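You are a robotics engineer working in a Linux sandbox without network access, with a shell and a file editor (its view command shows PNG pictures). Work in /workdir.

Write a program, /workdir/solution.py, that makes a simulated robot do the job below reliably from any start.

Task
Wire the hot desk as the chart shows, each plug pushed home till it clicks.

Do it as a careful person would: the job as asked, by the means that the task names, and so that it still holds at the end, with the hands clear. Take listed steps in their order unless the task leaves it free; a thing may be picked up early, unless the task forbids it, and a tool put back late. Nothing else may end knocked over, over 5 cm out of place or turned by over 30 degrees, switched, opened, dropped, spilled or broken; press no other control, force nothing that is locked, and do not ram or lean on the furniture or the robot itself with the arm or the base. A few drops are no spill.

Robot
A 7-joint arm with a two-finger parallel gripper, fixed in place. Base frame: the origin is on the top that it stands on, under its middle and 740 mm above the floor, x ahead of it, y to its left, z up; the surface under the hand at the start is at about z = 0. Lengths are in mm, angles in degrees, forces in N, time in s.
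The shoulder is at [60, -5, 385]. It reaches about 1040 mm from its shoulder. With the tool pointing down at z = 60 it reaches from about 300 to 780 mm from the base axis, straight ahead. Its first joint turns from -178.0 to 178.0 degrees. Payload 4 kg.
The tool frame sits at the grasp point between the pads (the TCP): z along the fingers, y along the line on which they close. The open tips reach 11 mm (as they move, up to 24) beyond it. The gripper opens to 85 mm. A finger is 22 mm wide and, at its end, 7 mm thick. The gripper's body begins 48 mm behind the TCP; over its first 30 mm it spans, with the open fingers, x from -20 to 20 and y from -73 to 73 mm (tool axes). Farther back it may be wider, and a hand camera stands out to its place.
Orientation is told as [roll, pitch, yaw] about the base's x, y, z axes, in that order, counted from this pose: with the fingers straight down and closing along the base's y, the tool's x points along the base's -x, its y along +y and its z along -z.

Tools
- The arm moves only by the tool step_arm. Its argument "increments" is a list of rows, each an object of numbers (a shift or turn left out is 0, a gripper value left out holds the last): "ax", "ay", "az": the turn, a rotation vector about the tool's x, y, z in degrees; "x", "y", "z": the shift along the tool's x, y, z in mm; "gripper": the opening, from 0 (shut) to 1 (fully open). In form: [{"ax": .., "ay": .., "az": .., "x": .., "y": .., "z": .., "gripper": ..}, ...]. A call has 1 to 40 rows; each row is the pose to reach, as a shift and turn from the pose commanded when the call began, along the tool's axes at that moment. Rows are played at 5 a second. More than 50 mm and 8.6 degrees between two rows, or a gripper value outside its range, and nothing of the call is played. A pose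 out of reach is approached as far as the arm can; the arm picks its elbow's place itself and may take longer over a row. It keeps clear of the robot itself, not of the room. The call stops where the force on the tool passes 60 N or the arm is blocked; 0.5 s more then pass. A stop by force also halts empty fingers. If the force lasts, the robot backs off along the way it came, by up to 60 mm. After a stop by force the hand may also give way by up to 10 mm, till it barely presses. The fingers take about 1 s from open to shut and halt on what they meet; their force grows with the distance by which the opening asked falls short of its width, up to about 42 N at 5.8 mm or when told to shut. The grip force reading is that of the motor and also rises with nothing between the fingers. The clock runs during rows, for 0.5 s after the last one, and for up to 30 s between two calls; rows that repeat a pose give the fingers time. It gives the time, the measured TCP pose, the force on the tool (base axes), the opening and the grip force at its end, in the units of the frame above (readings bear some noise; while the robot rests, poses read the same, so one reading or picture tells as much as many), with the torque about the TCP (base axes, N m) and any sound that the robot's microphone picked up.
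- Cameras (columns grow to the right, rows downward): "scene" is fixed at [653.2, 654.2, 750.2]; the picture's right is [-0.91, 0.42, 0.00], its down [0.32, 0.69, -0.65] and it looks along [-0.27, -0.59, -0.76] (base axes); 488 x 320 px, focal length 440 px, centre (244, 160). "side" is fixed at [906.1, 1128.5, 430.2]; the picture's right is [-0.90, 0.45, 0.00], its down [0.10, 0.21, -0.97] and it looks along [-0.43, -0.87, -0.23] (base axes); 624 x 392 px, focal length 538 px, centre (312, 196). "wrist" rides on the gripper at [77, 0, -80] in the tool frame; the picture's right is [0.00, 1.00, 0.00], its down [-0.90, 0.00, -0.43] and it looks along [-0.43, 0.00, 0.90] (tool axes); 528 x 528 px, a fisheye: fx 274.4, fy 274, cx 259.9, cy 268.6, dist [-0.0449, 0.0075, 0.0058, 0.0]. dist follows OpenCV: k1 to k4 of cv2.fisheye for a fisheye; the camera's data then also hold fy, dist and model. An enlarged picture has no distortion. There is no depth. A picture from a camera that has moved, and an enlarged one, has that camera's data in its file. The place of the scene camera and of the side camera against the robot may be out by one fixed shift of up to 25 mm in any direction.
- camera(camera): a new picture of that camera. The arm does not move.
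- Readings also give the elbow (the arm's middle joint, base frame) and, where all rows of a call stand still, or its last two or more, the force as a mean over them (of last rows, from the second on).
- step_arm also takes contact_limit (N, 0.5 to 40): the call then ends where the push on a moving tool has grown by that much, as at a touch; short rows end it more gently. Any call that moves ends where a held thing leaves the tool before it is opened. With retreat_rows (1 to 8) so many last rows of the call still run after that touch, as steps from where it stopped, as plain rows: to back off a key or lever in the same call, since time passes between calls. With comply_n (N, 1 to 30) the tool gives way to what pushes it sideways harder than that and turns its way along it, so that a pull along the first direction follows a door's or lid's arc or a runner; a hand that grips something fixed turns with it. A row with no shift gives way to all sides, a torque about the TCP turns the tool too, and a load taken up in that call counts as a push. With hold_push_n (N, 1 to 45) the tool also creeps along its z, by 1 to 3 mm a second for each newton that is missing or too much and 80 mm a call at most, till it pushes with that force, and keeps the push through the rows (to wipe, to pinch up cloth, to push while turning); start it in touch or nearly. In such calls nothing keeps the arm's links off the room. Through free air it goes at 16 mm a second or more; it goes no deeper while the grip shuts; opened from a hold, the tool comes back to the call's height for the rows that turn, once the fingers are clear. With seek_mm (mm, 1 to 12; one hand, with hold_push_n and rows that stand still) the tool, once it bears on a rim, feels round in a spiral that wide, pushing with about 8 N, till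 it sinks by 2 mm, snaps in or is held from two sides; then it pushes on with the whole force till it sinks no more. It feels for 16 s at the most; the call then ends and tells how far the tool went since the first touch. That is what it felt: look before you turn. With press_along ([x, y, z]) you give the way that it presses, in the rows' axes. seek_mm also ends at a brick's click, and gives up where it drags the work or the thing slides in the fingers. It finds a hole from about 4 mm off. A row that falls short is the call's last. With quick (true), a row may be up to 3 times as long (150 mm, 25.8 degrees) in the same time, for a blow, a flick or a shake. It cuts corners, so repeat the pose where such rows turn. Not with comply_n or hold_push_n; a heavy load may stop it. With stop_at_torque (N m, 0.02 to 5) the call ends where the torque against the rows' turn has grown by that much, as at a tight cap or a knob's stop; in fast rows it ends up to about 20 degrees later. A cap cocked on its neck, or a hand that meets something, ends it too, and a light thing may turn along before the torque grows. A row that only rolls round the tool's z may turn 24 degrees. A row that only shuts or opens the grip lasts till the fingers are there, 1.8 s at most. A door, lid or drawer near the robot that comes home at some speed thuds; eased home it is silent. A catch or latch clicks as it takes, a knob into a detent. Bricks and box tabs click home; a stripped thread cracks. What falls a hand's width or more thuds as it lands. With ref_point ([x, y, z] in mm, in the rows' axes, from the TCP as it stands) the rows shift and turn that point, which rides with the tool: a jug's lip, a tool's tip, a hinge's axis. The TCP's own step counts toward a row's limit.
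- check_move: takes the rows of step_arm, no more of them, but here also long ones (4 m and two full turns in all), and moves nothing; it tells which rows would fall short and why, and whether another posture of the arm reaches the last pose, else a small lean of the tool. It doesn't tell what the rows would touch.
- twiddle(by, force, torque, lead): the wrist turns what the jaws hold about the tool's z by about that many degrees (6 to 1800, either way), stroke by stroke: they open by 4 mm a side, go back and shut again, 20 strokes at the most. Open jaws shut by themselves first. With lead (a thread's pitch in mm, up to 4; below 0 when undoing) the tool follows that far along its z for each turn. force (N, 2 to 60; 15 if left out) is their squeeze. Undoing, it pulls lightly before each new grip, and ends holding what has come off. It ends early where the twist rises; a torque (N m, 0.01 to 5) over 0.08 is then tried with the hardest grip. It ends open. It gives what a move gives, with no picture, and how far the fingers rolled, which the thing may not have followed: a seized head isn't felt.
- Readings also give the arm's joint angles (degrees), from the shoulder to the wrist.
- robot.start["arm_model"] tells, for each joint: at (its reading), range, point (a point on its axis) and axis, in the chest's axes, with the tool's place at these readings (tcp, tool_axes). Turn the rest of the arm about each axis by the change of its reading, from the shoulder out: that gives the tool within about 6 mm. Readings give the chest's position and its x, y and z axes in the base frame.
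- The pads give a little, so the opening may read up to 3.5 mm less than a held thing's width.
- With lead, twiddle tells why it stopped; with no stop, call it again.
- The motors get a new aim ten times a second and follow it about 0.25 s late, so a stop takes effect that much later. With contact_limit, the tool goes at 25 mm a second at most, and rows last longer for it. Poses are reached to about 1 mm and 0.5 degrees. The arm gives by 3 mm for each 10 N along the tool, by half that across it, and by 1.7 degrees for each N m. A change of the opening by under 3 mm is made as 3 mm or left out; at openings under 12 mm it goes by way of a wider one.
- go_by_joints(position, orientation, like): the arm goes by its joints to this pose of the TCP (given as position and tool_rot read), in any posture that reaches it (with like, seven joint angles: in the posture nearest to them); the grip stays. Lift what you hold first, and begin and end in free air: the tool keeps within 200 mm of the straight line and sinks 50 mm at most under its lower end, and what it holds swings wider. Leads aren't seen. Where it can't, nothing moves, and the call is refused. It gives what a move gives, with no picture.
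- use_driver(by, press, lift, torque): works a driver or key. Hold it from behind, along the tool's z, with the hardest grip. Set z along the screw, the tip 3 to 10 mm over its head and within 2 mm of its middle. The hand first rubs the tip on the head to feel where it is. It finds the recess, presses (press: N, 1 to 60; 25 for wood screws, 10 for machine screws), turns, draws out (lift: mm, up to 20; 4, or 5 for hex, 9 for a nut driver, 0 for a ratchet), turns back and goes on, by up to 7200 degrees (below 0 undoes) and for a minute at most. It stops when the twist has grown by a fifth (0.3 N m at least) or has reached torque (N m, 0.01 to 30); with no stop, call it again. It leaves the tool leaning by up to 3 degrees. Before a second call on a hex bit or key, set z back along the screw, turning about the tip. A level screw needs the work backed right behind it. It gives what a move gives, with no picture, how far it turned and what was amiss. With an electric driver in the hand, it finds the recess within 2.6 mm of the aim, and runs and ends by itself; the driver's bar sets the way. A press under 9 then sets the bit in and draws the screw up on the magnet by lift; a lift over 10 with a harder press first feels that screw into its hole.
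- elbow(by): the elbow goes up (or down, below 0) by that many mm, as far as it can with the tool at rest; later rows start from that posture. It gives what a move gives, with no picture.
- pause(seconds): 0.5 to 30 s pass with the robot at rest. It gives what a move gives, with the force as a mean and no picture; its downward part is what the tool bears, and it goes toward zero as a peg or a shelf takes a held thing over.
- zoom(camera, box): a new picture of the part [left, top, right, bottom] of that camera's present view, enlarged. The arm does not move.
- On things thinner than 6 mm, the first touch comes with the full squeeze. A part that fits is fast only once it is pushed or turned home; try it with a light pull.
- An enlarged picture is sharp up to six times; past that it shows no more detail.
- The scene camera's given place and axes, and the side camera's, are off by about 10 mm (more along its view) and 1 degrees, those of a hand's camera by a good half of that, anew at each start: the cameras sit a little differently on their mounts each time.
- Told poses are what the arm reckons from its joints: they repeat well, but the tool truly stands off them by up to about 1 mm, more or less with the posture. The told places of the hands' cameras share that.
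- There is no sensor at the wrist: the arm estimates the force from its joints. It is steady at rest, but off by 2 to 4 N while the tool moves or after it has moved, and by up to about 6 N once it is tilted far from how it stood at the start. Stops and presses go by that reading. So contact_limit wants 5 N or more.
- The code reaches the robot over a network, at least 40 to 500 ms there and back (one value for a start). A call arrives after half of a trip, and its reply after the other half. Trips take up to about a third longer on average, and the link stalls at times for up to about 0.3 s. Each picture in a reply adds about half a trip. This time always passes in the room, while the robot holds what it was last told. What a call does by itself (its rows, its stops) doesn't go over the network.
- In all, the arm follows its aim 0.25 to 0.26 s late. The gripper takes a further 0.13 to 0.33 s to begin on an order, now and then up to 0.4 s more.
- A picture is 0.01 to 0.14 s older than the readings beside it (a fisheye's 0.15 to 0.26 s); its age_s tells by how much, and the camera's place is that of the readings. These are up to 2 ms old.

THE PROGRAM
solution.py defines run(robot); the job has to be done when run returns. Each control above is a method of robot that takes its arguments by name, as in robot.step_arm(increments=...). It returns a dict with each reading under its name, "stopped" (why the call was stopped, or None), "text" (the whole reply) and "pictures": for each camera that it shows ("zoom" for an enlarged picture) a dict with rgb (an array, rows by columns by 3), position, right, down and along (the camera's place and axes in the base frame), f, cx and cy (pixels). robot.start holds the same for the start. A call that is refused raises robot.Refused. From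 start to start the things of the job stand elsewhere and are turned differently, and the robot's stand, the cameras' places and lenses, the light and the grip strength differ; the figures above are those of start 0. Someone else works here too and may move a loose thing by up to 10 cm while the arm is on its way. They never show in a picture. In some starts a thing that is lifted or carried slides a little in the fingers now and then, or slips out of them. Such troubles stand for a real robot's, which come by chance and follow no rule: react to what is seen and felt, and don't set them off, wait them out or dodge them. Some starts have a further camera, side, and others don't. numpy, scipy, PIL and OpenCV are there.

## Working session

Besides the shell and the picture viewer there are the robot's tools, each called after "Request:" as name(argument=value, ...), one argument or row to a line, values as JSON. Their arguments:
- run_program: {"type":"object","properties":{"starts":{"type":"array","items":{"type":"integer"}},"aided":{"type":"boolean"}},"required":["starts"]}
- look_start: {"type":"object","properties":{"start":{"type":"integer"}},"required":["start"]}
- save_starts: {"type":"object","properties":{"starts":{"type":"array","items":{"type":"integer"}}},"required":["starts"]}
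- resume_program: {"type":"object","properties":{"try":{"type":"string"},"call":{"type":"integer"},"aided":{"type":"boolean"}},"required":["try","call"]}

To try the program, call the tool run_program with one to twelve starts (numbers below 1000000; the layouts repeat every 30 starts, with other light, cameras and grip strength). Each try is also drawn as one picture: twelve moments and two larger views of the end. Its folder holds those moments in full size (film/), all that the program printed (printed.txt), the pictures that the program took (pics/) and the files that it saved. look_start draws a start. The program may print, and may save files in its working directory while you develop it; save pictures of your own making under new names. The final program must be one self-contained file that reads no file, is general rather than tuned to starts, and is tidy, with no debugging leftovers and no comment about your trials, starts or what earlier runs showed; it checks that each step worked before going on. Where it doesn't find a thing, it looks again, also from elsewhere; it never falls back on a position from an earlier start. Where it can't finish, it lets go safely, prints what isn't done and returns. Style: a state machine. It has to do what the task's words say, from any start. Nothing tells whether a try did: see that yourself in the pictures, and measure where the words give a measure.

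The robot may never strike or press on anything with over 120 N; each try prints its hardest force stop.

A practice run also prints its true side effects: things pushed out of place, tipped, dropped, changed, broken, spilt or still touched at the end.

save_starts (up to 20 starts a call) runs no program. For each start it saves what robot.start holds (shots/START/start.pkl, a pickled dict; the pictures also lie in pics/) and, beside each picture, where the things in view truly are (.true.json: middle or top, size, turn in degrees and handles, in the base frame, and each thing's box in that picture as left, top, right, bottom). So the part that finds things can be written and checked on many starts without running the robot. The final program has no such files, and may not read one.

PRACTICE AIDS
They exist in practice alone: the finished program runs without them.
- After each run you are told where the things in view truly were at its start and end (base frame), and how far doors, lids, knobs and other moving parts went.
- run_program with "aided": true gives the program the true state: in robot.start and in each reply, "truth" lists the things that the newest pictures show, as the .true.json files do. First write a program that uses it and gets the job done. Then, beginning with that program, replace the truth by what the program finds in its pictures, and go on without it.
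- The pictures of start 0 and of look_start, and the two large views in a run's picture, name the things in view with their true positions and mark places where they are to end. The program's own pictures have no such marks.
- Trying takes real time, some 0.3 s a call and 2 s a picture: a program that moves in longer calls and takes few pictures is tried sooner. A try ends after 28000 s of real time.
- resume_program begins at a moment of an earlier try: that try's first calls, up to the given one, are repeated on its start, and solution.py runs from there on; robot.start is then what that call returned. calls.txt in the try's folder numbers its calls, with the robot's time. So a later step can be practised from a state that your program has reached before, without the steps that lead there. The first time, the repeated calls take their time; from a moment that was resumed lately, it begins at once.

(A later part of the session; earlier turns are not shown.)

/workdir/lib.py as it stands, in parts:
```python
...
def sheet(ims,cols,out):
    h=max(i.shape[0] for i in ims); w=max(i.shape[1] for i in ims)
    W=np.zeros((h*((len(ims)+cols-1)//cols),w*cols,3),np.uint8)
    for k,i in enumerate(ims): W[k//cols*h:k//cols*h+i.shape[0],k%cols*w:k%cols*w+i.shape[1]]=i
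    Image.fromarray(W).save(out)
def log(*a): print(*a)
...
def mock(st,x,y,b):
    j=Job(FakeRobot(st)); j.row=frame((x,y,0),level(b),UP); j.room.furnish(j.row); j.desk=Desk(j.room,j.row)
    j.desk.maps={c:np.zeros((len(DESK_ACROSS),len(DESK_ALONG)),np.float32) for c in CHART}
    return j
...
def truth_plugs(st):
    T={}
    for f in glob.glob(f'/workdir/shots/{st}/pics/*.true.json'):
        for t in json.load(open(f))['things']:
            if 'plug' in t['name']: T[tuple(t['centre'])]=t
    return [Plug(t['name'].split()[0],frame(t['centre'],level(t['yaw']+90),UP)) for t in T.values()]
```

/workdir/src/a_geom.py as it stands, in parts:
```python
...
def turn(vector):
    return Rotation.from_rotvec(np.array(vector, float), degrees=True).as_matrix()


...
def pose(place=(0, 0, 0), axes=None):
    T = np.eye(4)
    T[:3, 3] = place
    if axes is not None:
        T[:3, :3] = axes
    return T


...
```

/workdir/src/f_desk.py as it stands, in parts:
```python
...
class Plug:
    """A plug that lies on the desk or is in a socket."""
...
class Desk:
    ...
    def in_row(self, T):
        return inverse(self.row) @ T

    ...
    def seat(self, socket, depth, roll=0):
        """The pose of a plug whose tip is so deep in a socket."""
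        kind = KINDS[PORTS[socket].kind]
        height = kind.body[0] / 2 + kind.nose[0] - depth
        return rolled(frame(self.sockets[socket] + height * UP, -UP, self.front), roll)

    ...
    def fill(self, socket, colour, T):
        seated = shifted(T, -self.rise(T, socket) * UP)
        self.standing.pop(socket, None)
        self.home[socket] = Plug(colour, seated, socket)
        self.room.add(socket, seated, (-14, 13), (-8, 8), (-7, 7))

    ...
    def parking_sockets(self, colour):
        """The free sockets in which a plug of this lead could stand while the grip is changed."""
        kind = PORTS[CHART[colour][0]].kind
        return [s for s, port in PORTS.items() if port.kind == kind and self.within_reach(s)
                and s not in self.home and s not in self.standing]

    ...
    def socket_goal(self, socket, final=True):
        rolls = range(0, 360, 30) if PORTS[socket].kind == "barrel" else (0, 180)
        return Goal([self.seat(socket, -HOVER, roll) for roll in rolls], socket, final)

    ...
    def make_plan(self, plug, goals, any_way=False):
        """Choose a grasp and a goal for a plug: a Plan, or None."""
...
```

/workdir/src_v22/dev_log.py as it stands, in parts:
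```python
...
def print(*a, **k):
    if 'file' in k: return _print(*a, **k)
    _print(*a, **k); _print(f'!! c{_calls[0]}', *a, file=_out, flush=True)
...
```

Request:
run_program(
  starts=[158],
)

```text
start 158: the program ran to its end; ended at 286 s after 172 calls; force stops 0; side effects: none; picture: runs/030_start158/film.png
truly, at the start (base frame, mm): blue lead middle [334.0, 175.0, 3.0]; blue plug middle [449.0, 341.0, 7.0], turned -35.0 degrees; blue plug middle [219.0, 8.0, 7.0], turned 145.0 degrees; white lead middle [459.0, 125.0, 2.0]; white plug middle [595.0, 272.0, 5.0], turned -43.0 degrees; white plug middle [324.0, -23.0, 5.0], turned 137.0 degrees; yellow lead middle [360.0, -17.0, 3.0]; yellow plug middle [503.0, 126.0, 7.0], turned -45.0 degrees; yellow plug middle [217.0, -160.0, 7.0], turned 135.0 degrees; black lead middle [451.0, 4.0, 3.0]; black plug middle [587.0, 151.0, 6.0], turned -43.0 degrees; black plug middle [315.0, -144.0, 6.0], turned 137.0 degrees; corner brush middle [677.0, 405.0, 11.0], turned 45.0 degrees
truly, at the end (base frame, mm): blue lead middle [334.0, 175.0, 3.0]; blue plug middle [449.0, 341.0, 7.0], turned -35.0 degrees; blue plug middle [219.0, 8.0, 7.0], turned 145.0 degrees; white lead middle [459.0, 125.0, 2.0]; white plug middle [595.0, 272.0, 5.0], turned -43.0 degrees; white plug middle [324.0, -23.0, 5.0], turned 137.0 degrees; yellow lead middle [436.0, -144.0, 88.0]; yellow plug middle [462.0, 13.0, 15.0], turned 3.0 degrees; yellow plug middle [353.0, -192.0, 42.0], turned 45.0 degrees; black lead middle [451.0, 3.0, 3.0]; black plug middle [587.0, 151.0, 6.0], turned -43.0 degrees; black plug middle [315.0, -144.0, 6.0], turned 137.0 degrees; wiring chart middle [722.0, -111.0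, 140.0], turned -133.0 degrees
```

```bash
cd /workdir && python3 - <<'E'
from lib import *
import glob
fs=sorted(glob.glob('runs/030_start158/f[0-9]*_c*.png')); print([f.split('/')[-1] for f in fs])
ims=[np.array(Image.open(f).convert('RGB')) for f in fs]
print(ims[0].shape)
sheet([np.clip(i[:450]*1.6,0,255).astype(np.uint8) for i in ims[:16]],4,'v/c.png')
E
```

```text
['f00_c103.png', 'f01_c107.png', 'f02_c108.png', 'f03_c109.png', 'f04_c113.png', 'f05_c114.png', 'f06_c115.png', 'f07_c116.png', 'f08_c127.png', 'f09_c128.png', 'f10_c141.png', 'f11_c142.png', 'f12_c143.png', 'f13_c144.png']
(900, 450, 3)
```

View /workdir/v/c.png

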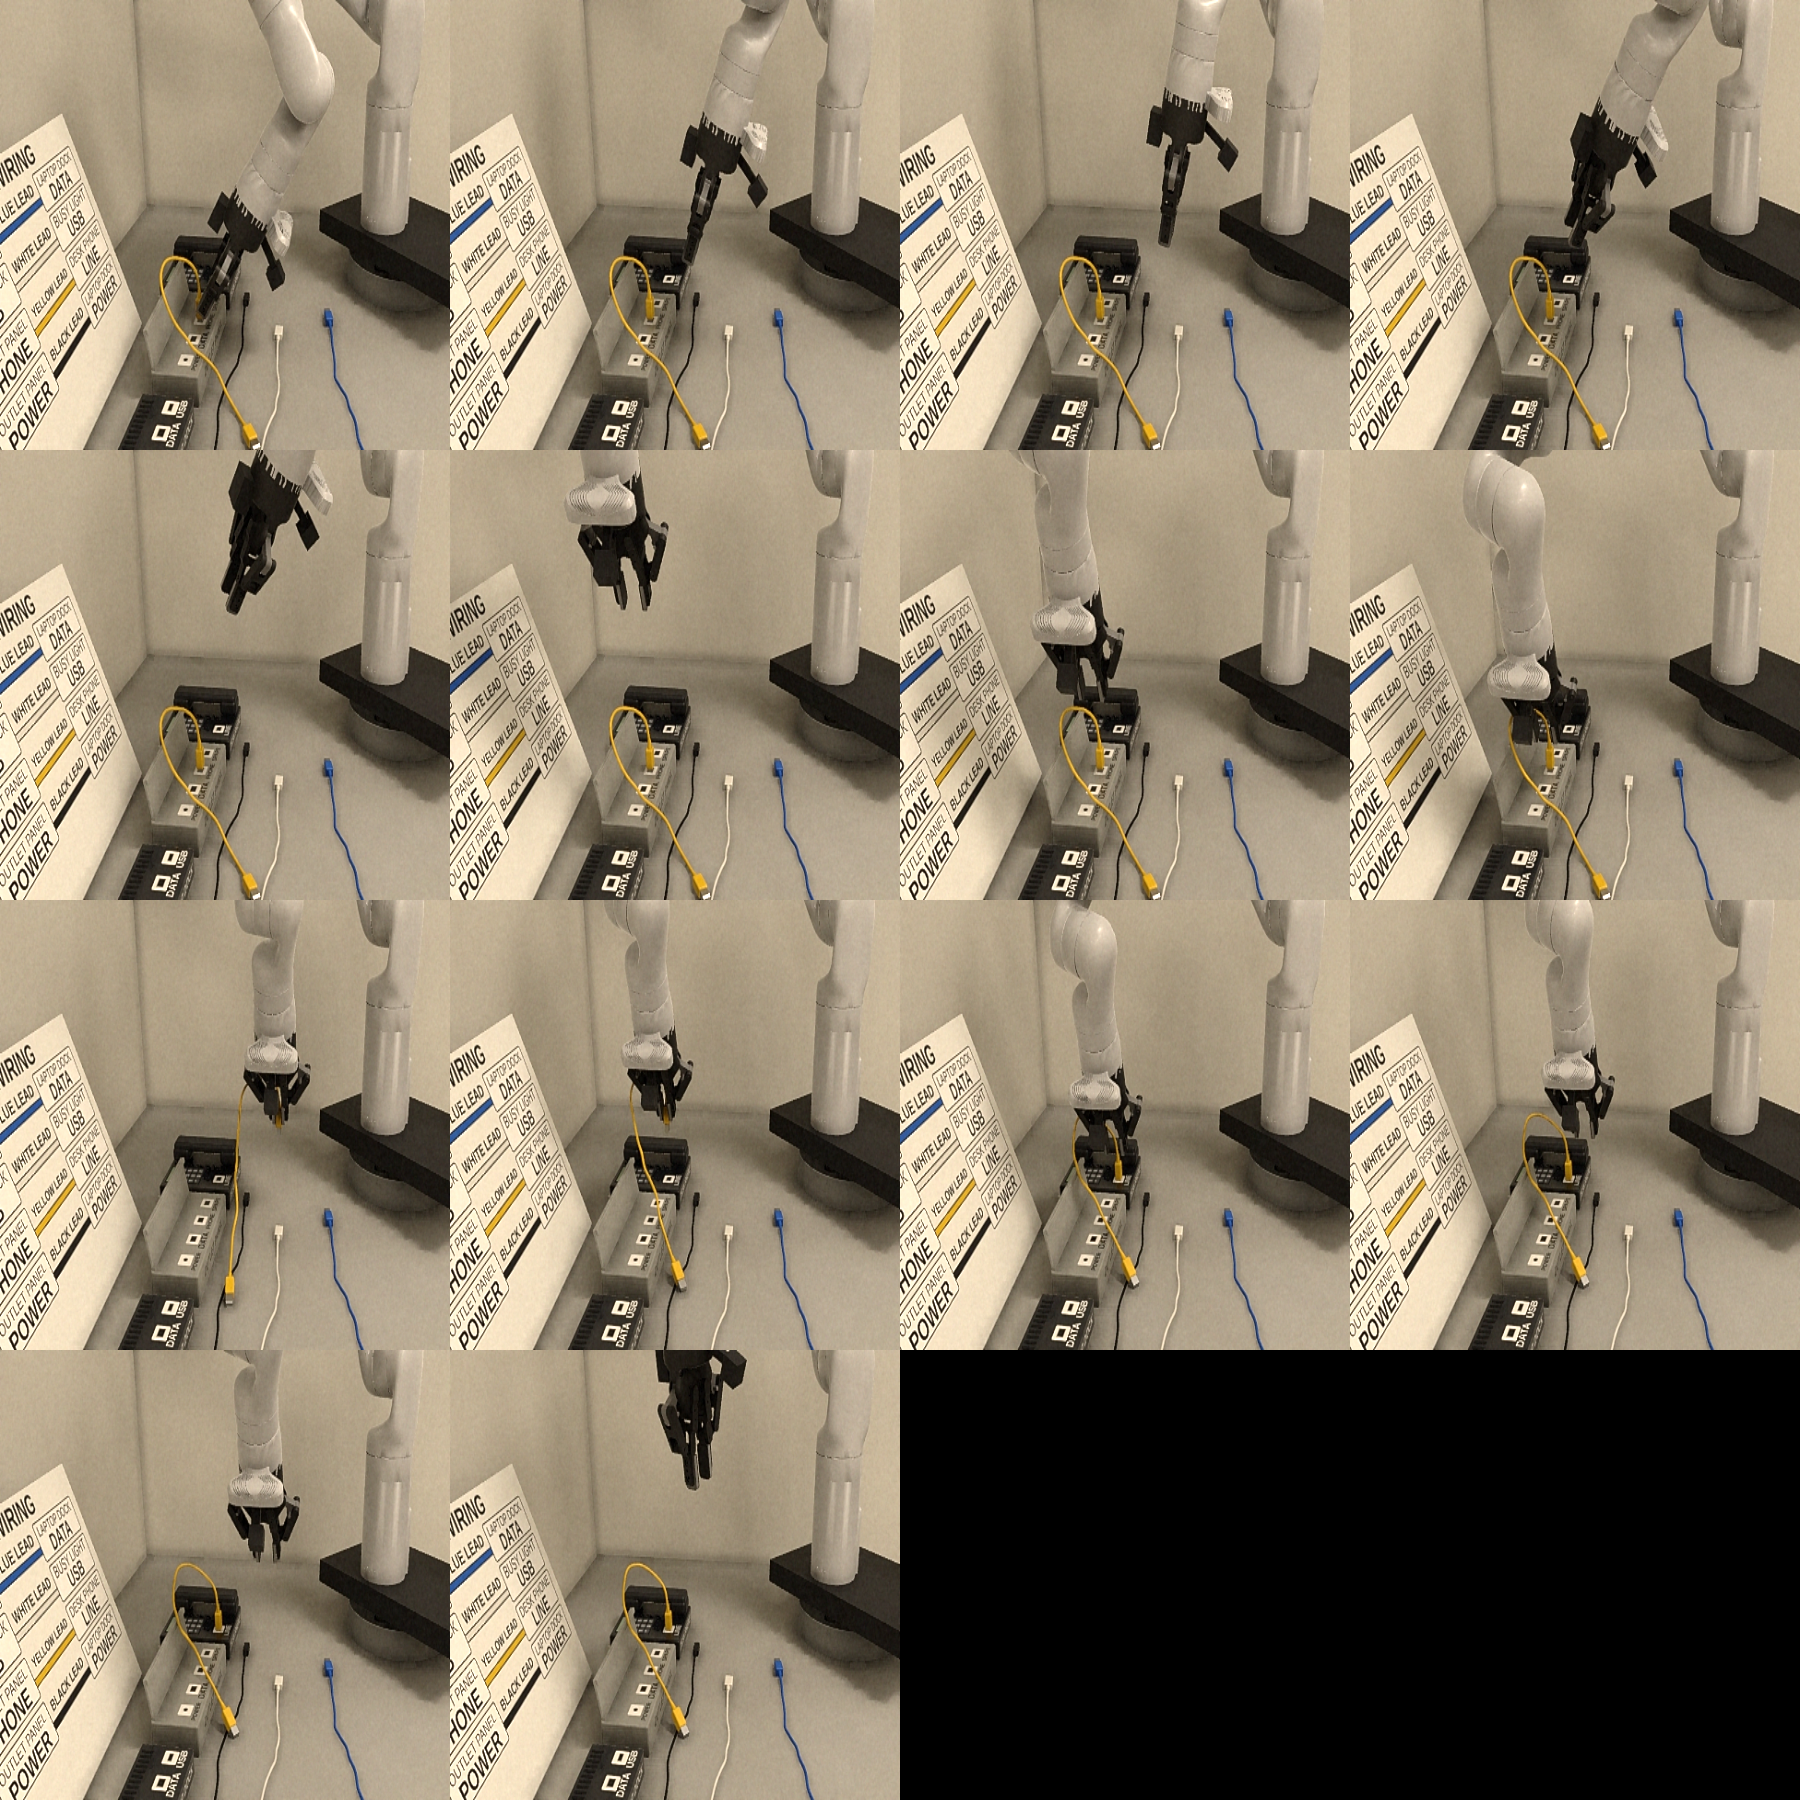

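```bash
cd /workdir && cat > t23.py <<'E'
from lib import *
import re
from multiprocessing import Pool
rows={}
for f in sorted(glob.glob('runs/0[12]*_start*/log.txt')):
    st=int(re.search(r'start(\d+)',f)[1])
    for l in open(f):
        m=re.search(r'drift.* row \[\s*(\S+)\s+(\S+)\s+\S+\s*\] (\S+)',l)
        if m and '024_start122' not in f and '026_' not in f: rows[st%30]=tuple(map(float,m.groups()))
for st in (1,4,5,7,14,15,17,19,20,21,24,25,28): rows[st]=(285,385,0)
def one(st):
    out=f'{st:2d} {rows[st][0]:.0f},{rows[st][1]:.0f} '
    j=mock(st,*rows[st]); d=j.desk
    out+='park '+','.join(s[-5:] for s in d.parking_sockets('yellow'))
    P=sorted([p for p in truth_plugs(st) if p.colour=='yellow'],key=lambda p:d.in_row(p.pose)[0,3])
    if len(P)<2: return out
    for p,sg in zip(P,(-1,1)):
        if d.in_row(p.pose)[0,0]*sg<0: p.pose=p.pose@pose(axes=turn([0,0,180]))
    out+=' '+str([d.in_row(p.pose)[:2,3].round().tolist() for p in P])
    out+=' toPHONE '+''.join('Y' if d.make_plan(p,[d.socket_goal('panel PHONE')]) else '-' for p in P)
    d.fill('panel PHONE','yellow',d.seat('panel PHONE',13))
    for s in ('panel SPARE','panel DATA'):
        out+=f' | {s[6:]} '+''.join('Y' if d.make_plan(p,[d.socket_goal(s,False)]) else '-' for p in P)
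        pl=d.make_plan(Plug('yellow',d.seat(s,8),s),[d.socket_goal('phone LINE')])
        out+=' re '+(str((d.row[:3,:3].T@pl.grasp.tool[:3,2]).round(1)) if pl else '-')
    return out
if __name__=='__main__':
    print(sorted(set(range(30))-set(rows)))
    with Pool(6) as p:
        for o in p.imap(one,sorted(rows)): print(o)
E
time OMP_NUM_THREADS=1 python3 t23.py
```

```text
[18, 22, 23, 26, 27, 29]
 0 707,233 park  DATA, DATA,PHONE [[257.0, -154.0], [650.0, -56.0]] toPHONE Y- | SPARE -- re [ 0.5  0.  -0.9] | DATA Y- re [ 0.5  0.  -0.9]
 1 285,385 park  DATA, DATA,PHONE,SPARE [[233.0, -120.0], [631.0, -46.0]] toPHONE Y- | SPARE Y- re [ 0.5  0.  -0.9] | DATA Y- re [ 0.5  0.  -0.9]
 2 672,269 park  DATA, DATA,PHONE [[41.0, -81.0], [445.0, -105.0]] toPHONE YY | SPARE -- re [ 0.5  0.  -0.9] | DATA YY re [ 0.5  0.  -0.9]
 3 707,234 park  DATA, DATA,PHONE [[189.0, -137.0], [589.0, -67.0]] toPHONE Y- | SPARE -- re [ 0.5  0.  -0.9] | DATA Y- re [ 0.5  0.  -0.9]
 4 285,385 park  DATA, DATA,PHONE,SPARE [[214.0, -143.0], [619.0, -152.0]] toPHONE YY | SPARE YY re [ 0.5  0.  -0.9] | DATA YY re [ 0.5  0.  -0.9]
 5 285,385 park  DATA, DATA,PHONE,SPARE [[218.0, -122.0], [620.0, -165.0]] toPHONE YY | SPARE YY re [ 0.5  0.  -0.9] | DATA YY re [ 0.5  0.  -0.9]
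 6 672,198 park  DATA, DATA [[163.0, -113.0], [566.0, -70.0]] toPHONE -- | SPARE -- re [ 0.3  0.  -1. ] | DATA Y- re [ 0.3  0.  -1. ]
 7 285,385 park  DATA, DATA,PHONE,SPARE [[150.0, -124.0], [555.0, -136.0]] toPHONE YY | SPARE YY re [ 0.5  0.  -0.9] | DATA YY re [ 0.5  0.  -0.9]
 8 707,164 park  DATA, DATA,PHONE [[170.0, -118.0], [575.0, -119.0]] toPHONE YY | SPARE -- re [ 0.5  0.  -0.9] | DATA YY re [ 0.5  0.  -0.9]
 9 672,269 park  DATA, DATA,PHONE [[163.0, -111.0], [567.0, -144.0]] toPHONE YY | SPARE -- re [ 0.5  0.  -0.9] | DATA YY re [ 0.5  0.  -0.9]
10 742,198 park  DATA, DATA,PHONE,SPARE [[223.0, -101.0], [627.0, -62.0]] toPHONE Y- | SPARE Y- re [-0.5 -0.  -0.9] | DATA Y- re [-0.5 -0.  -0.9]
11 708,233 park  DATA, DATA,PHONE [[229.0, -191.0], [608.0, -58.0]] toPHONE Y- | SPARE -- re [ 0.5  0.  -0.9] | DATA Y- re [ 0.5  0.  -0.9]
12 636,162 park  DATA [[125.0, -114.0], [530.0, -112.0]] toPHONE -- | SPARE -- re [ 0.5  0.  -0.9] | DATA -- re [ 0.5  0.  -0.9]
13 742,197 park  DATA, DATA,PHONE,SPARE [[150.0, -129.0], [546.0, -59.0]] toPHONE YY | SPARE Y- re [ 0.5  0.  -0.9] | DATA YY re [ 0.3  0.  -1. ]
14 285,385 park  DATA, DATA,PHONE,SPARE [[93.0, -125.0], [498.0, -134.0]] toPHONE YY | SPARE YY re [ 0.5  0.  -0.9] | DATA YY re [ 0.5  0.  -0.9]
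15 285,385 park  DATA, DATA,PHONE,SPARE [[181.0, -117.0], [577.0, -200.0]] toPHONE YY | SPARE YY re [ 0.5  0.  -0.9] | DATA YY re [ 0.5  0.  -0.9]
16 672,198 park  DATA, DATA [[232.0, -199.0], [609.0, -59.0]] toPHONE -- | SPARE -- re [ 0.3  0.  -1. ] | DATA Y- re [ 0.3  0.  -1. ]
17 285,385 park  DATA, DATA,PHONE,SPARE [[125.0, -170.0], [528.0, -205.0]] toPHONE YY | SPARE YY re [ 0.5  0.  -0.9] | DATA YY re [ 0.5  0.  -0.9]
19 285,385 park  DATA, DATA,PHONE,SPARE [[178.0, -146.0], [578.0, -194.0]] toPHONE YY | SPARE YY re [ 0.5  0.  -0.9] | DATA YY re [ 0.5  0.  -0.9]
20 285,385 park  DATA, DATA,PHONE,SPARE [[247.0, -119.0], [652.0, -122.0]] toPHONE YY | SPARE YY re [ 0.5  0.  -0.9] | DATA YY re [ 0.5  0.  -0.9]
21 285,385 park  DATA, DATA,PHONE,SPARE [[176.0, -81.0], [581.0, -99.0]] toPHONE YY | SPARE YY re [ 0.5  0.  -0.9] | DATA YY re [ 0.5  0.  -0.9]
24 285,385 park  DATA, DATA,PHONE,SPARE [[212.0, -120.0], [609.0, -138.0]] toPHONE YY | SPARE YY re [ 0.5  0.  -0.9] | DATA YY re [ 0.5  0.  -0.9]
25 285,385 park  DATA, DATA,PHONE,SPARE [[118.0, -183.0], [522.0, -150.0]] toPHONE YY | SPARE YY re [ 0.5  0.  -0.9] | DATA YY re [ 0.5  0.  -0.9]
28 285,385 park  DATA, DATA,PHONE,SPARE [[222.0, -120.0], [621.0, -60.0]] toPHONE Y- | SPARE Y- re [ 0.5  0.  -0.9] | DATA Y- re [ 0.5  0.  -0.9]
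real	1m12.010s
user	2m12.434s
sys	0m6.574s
```

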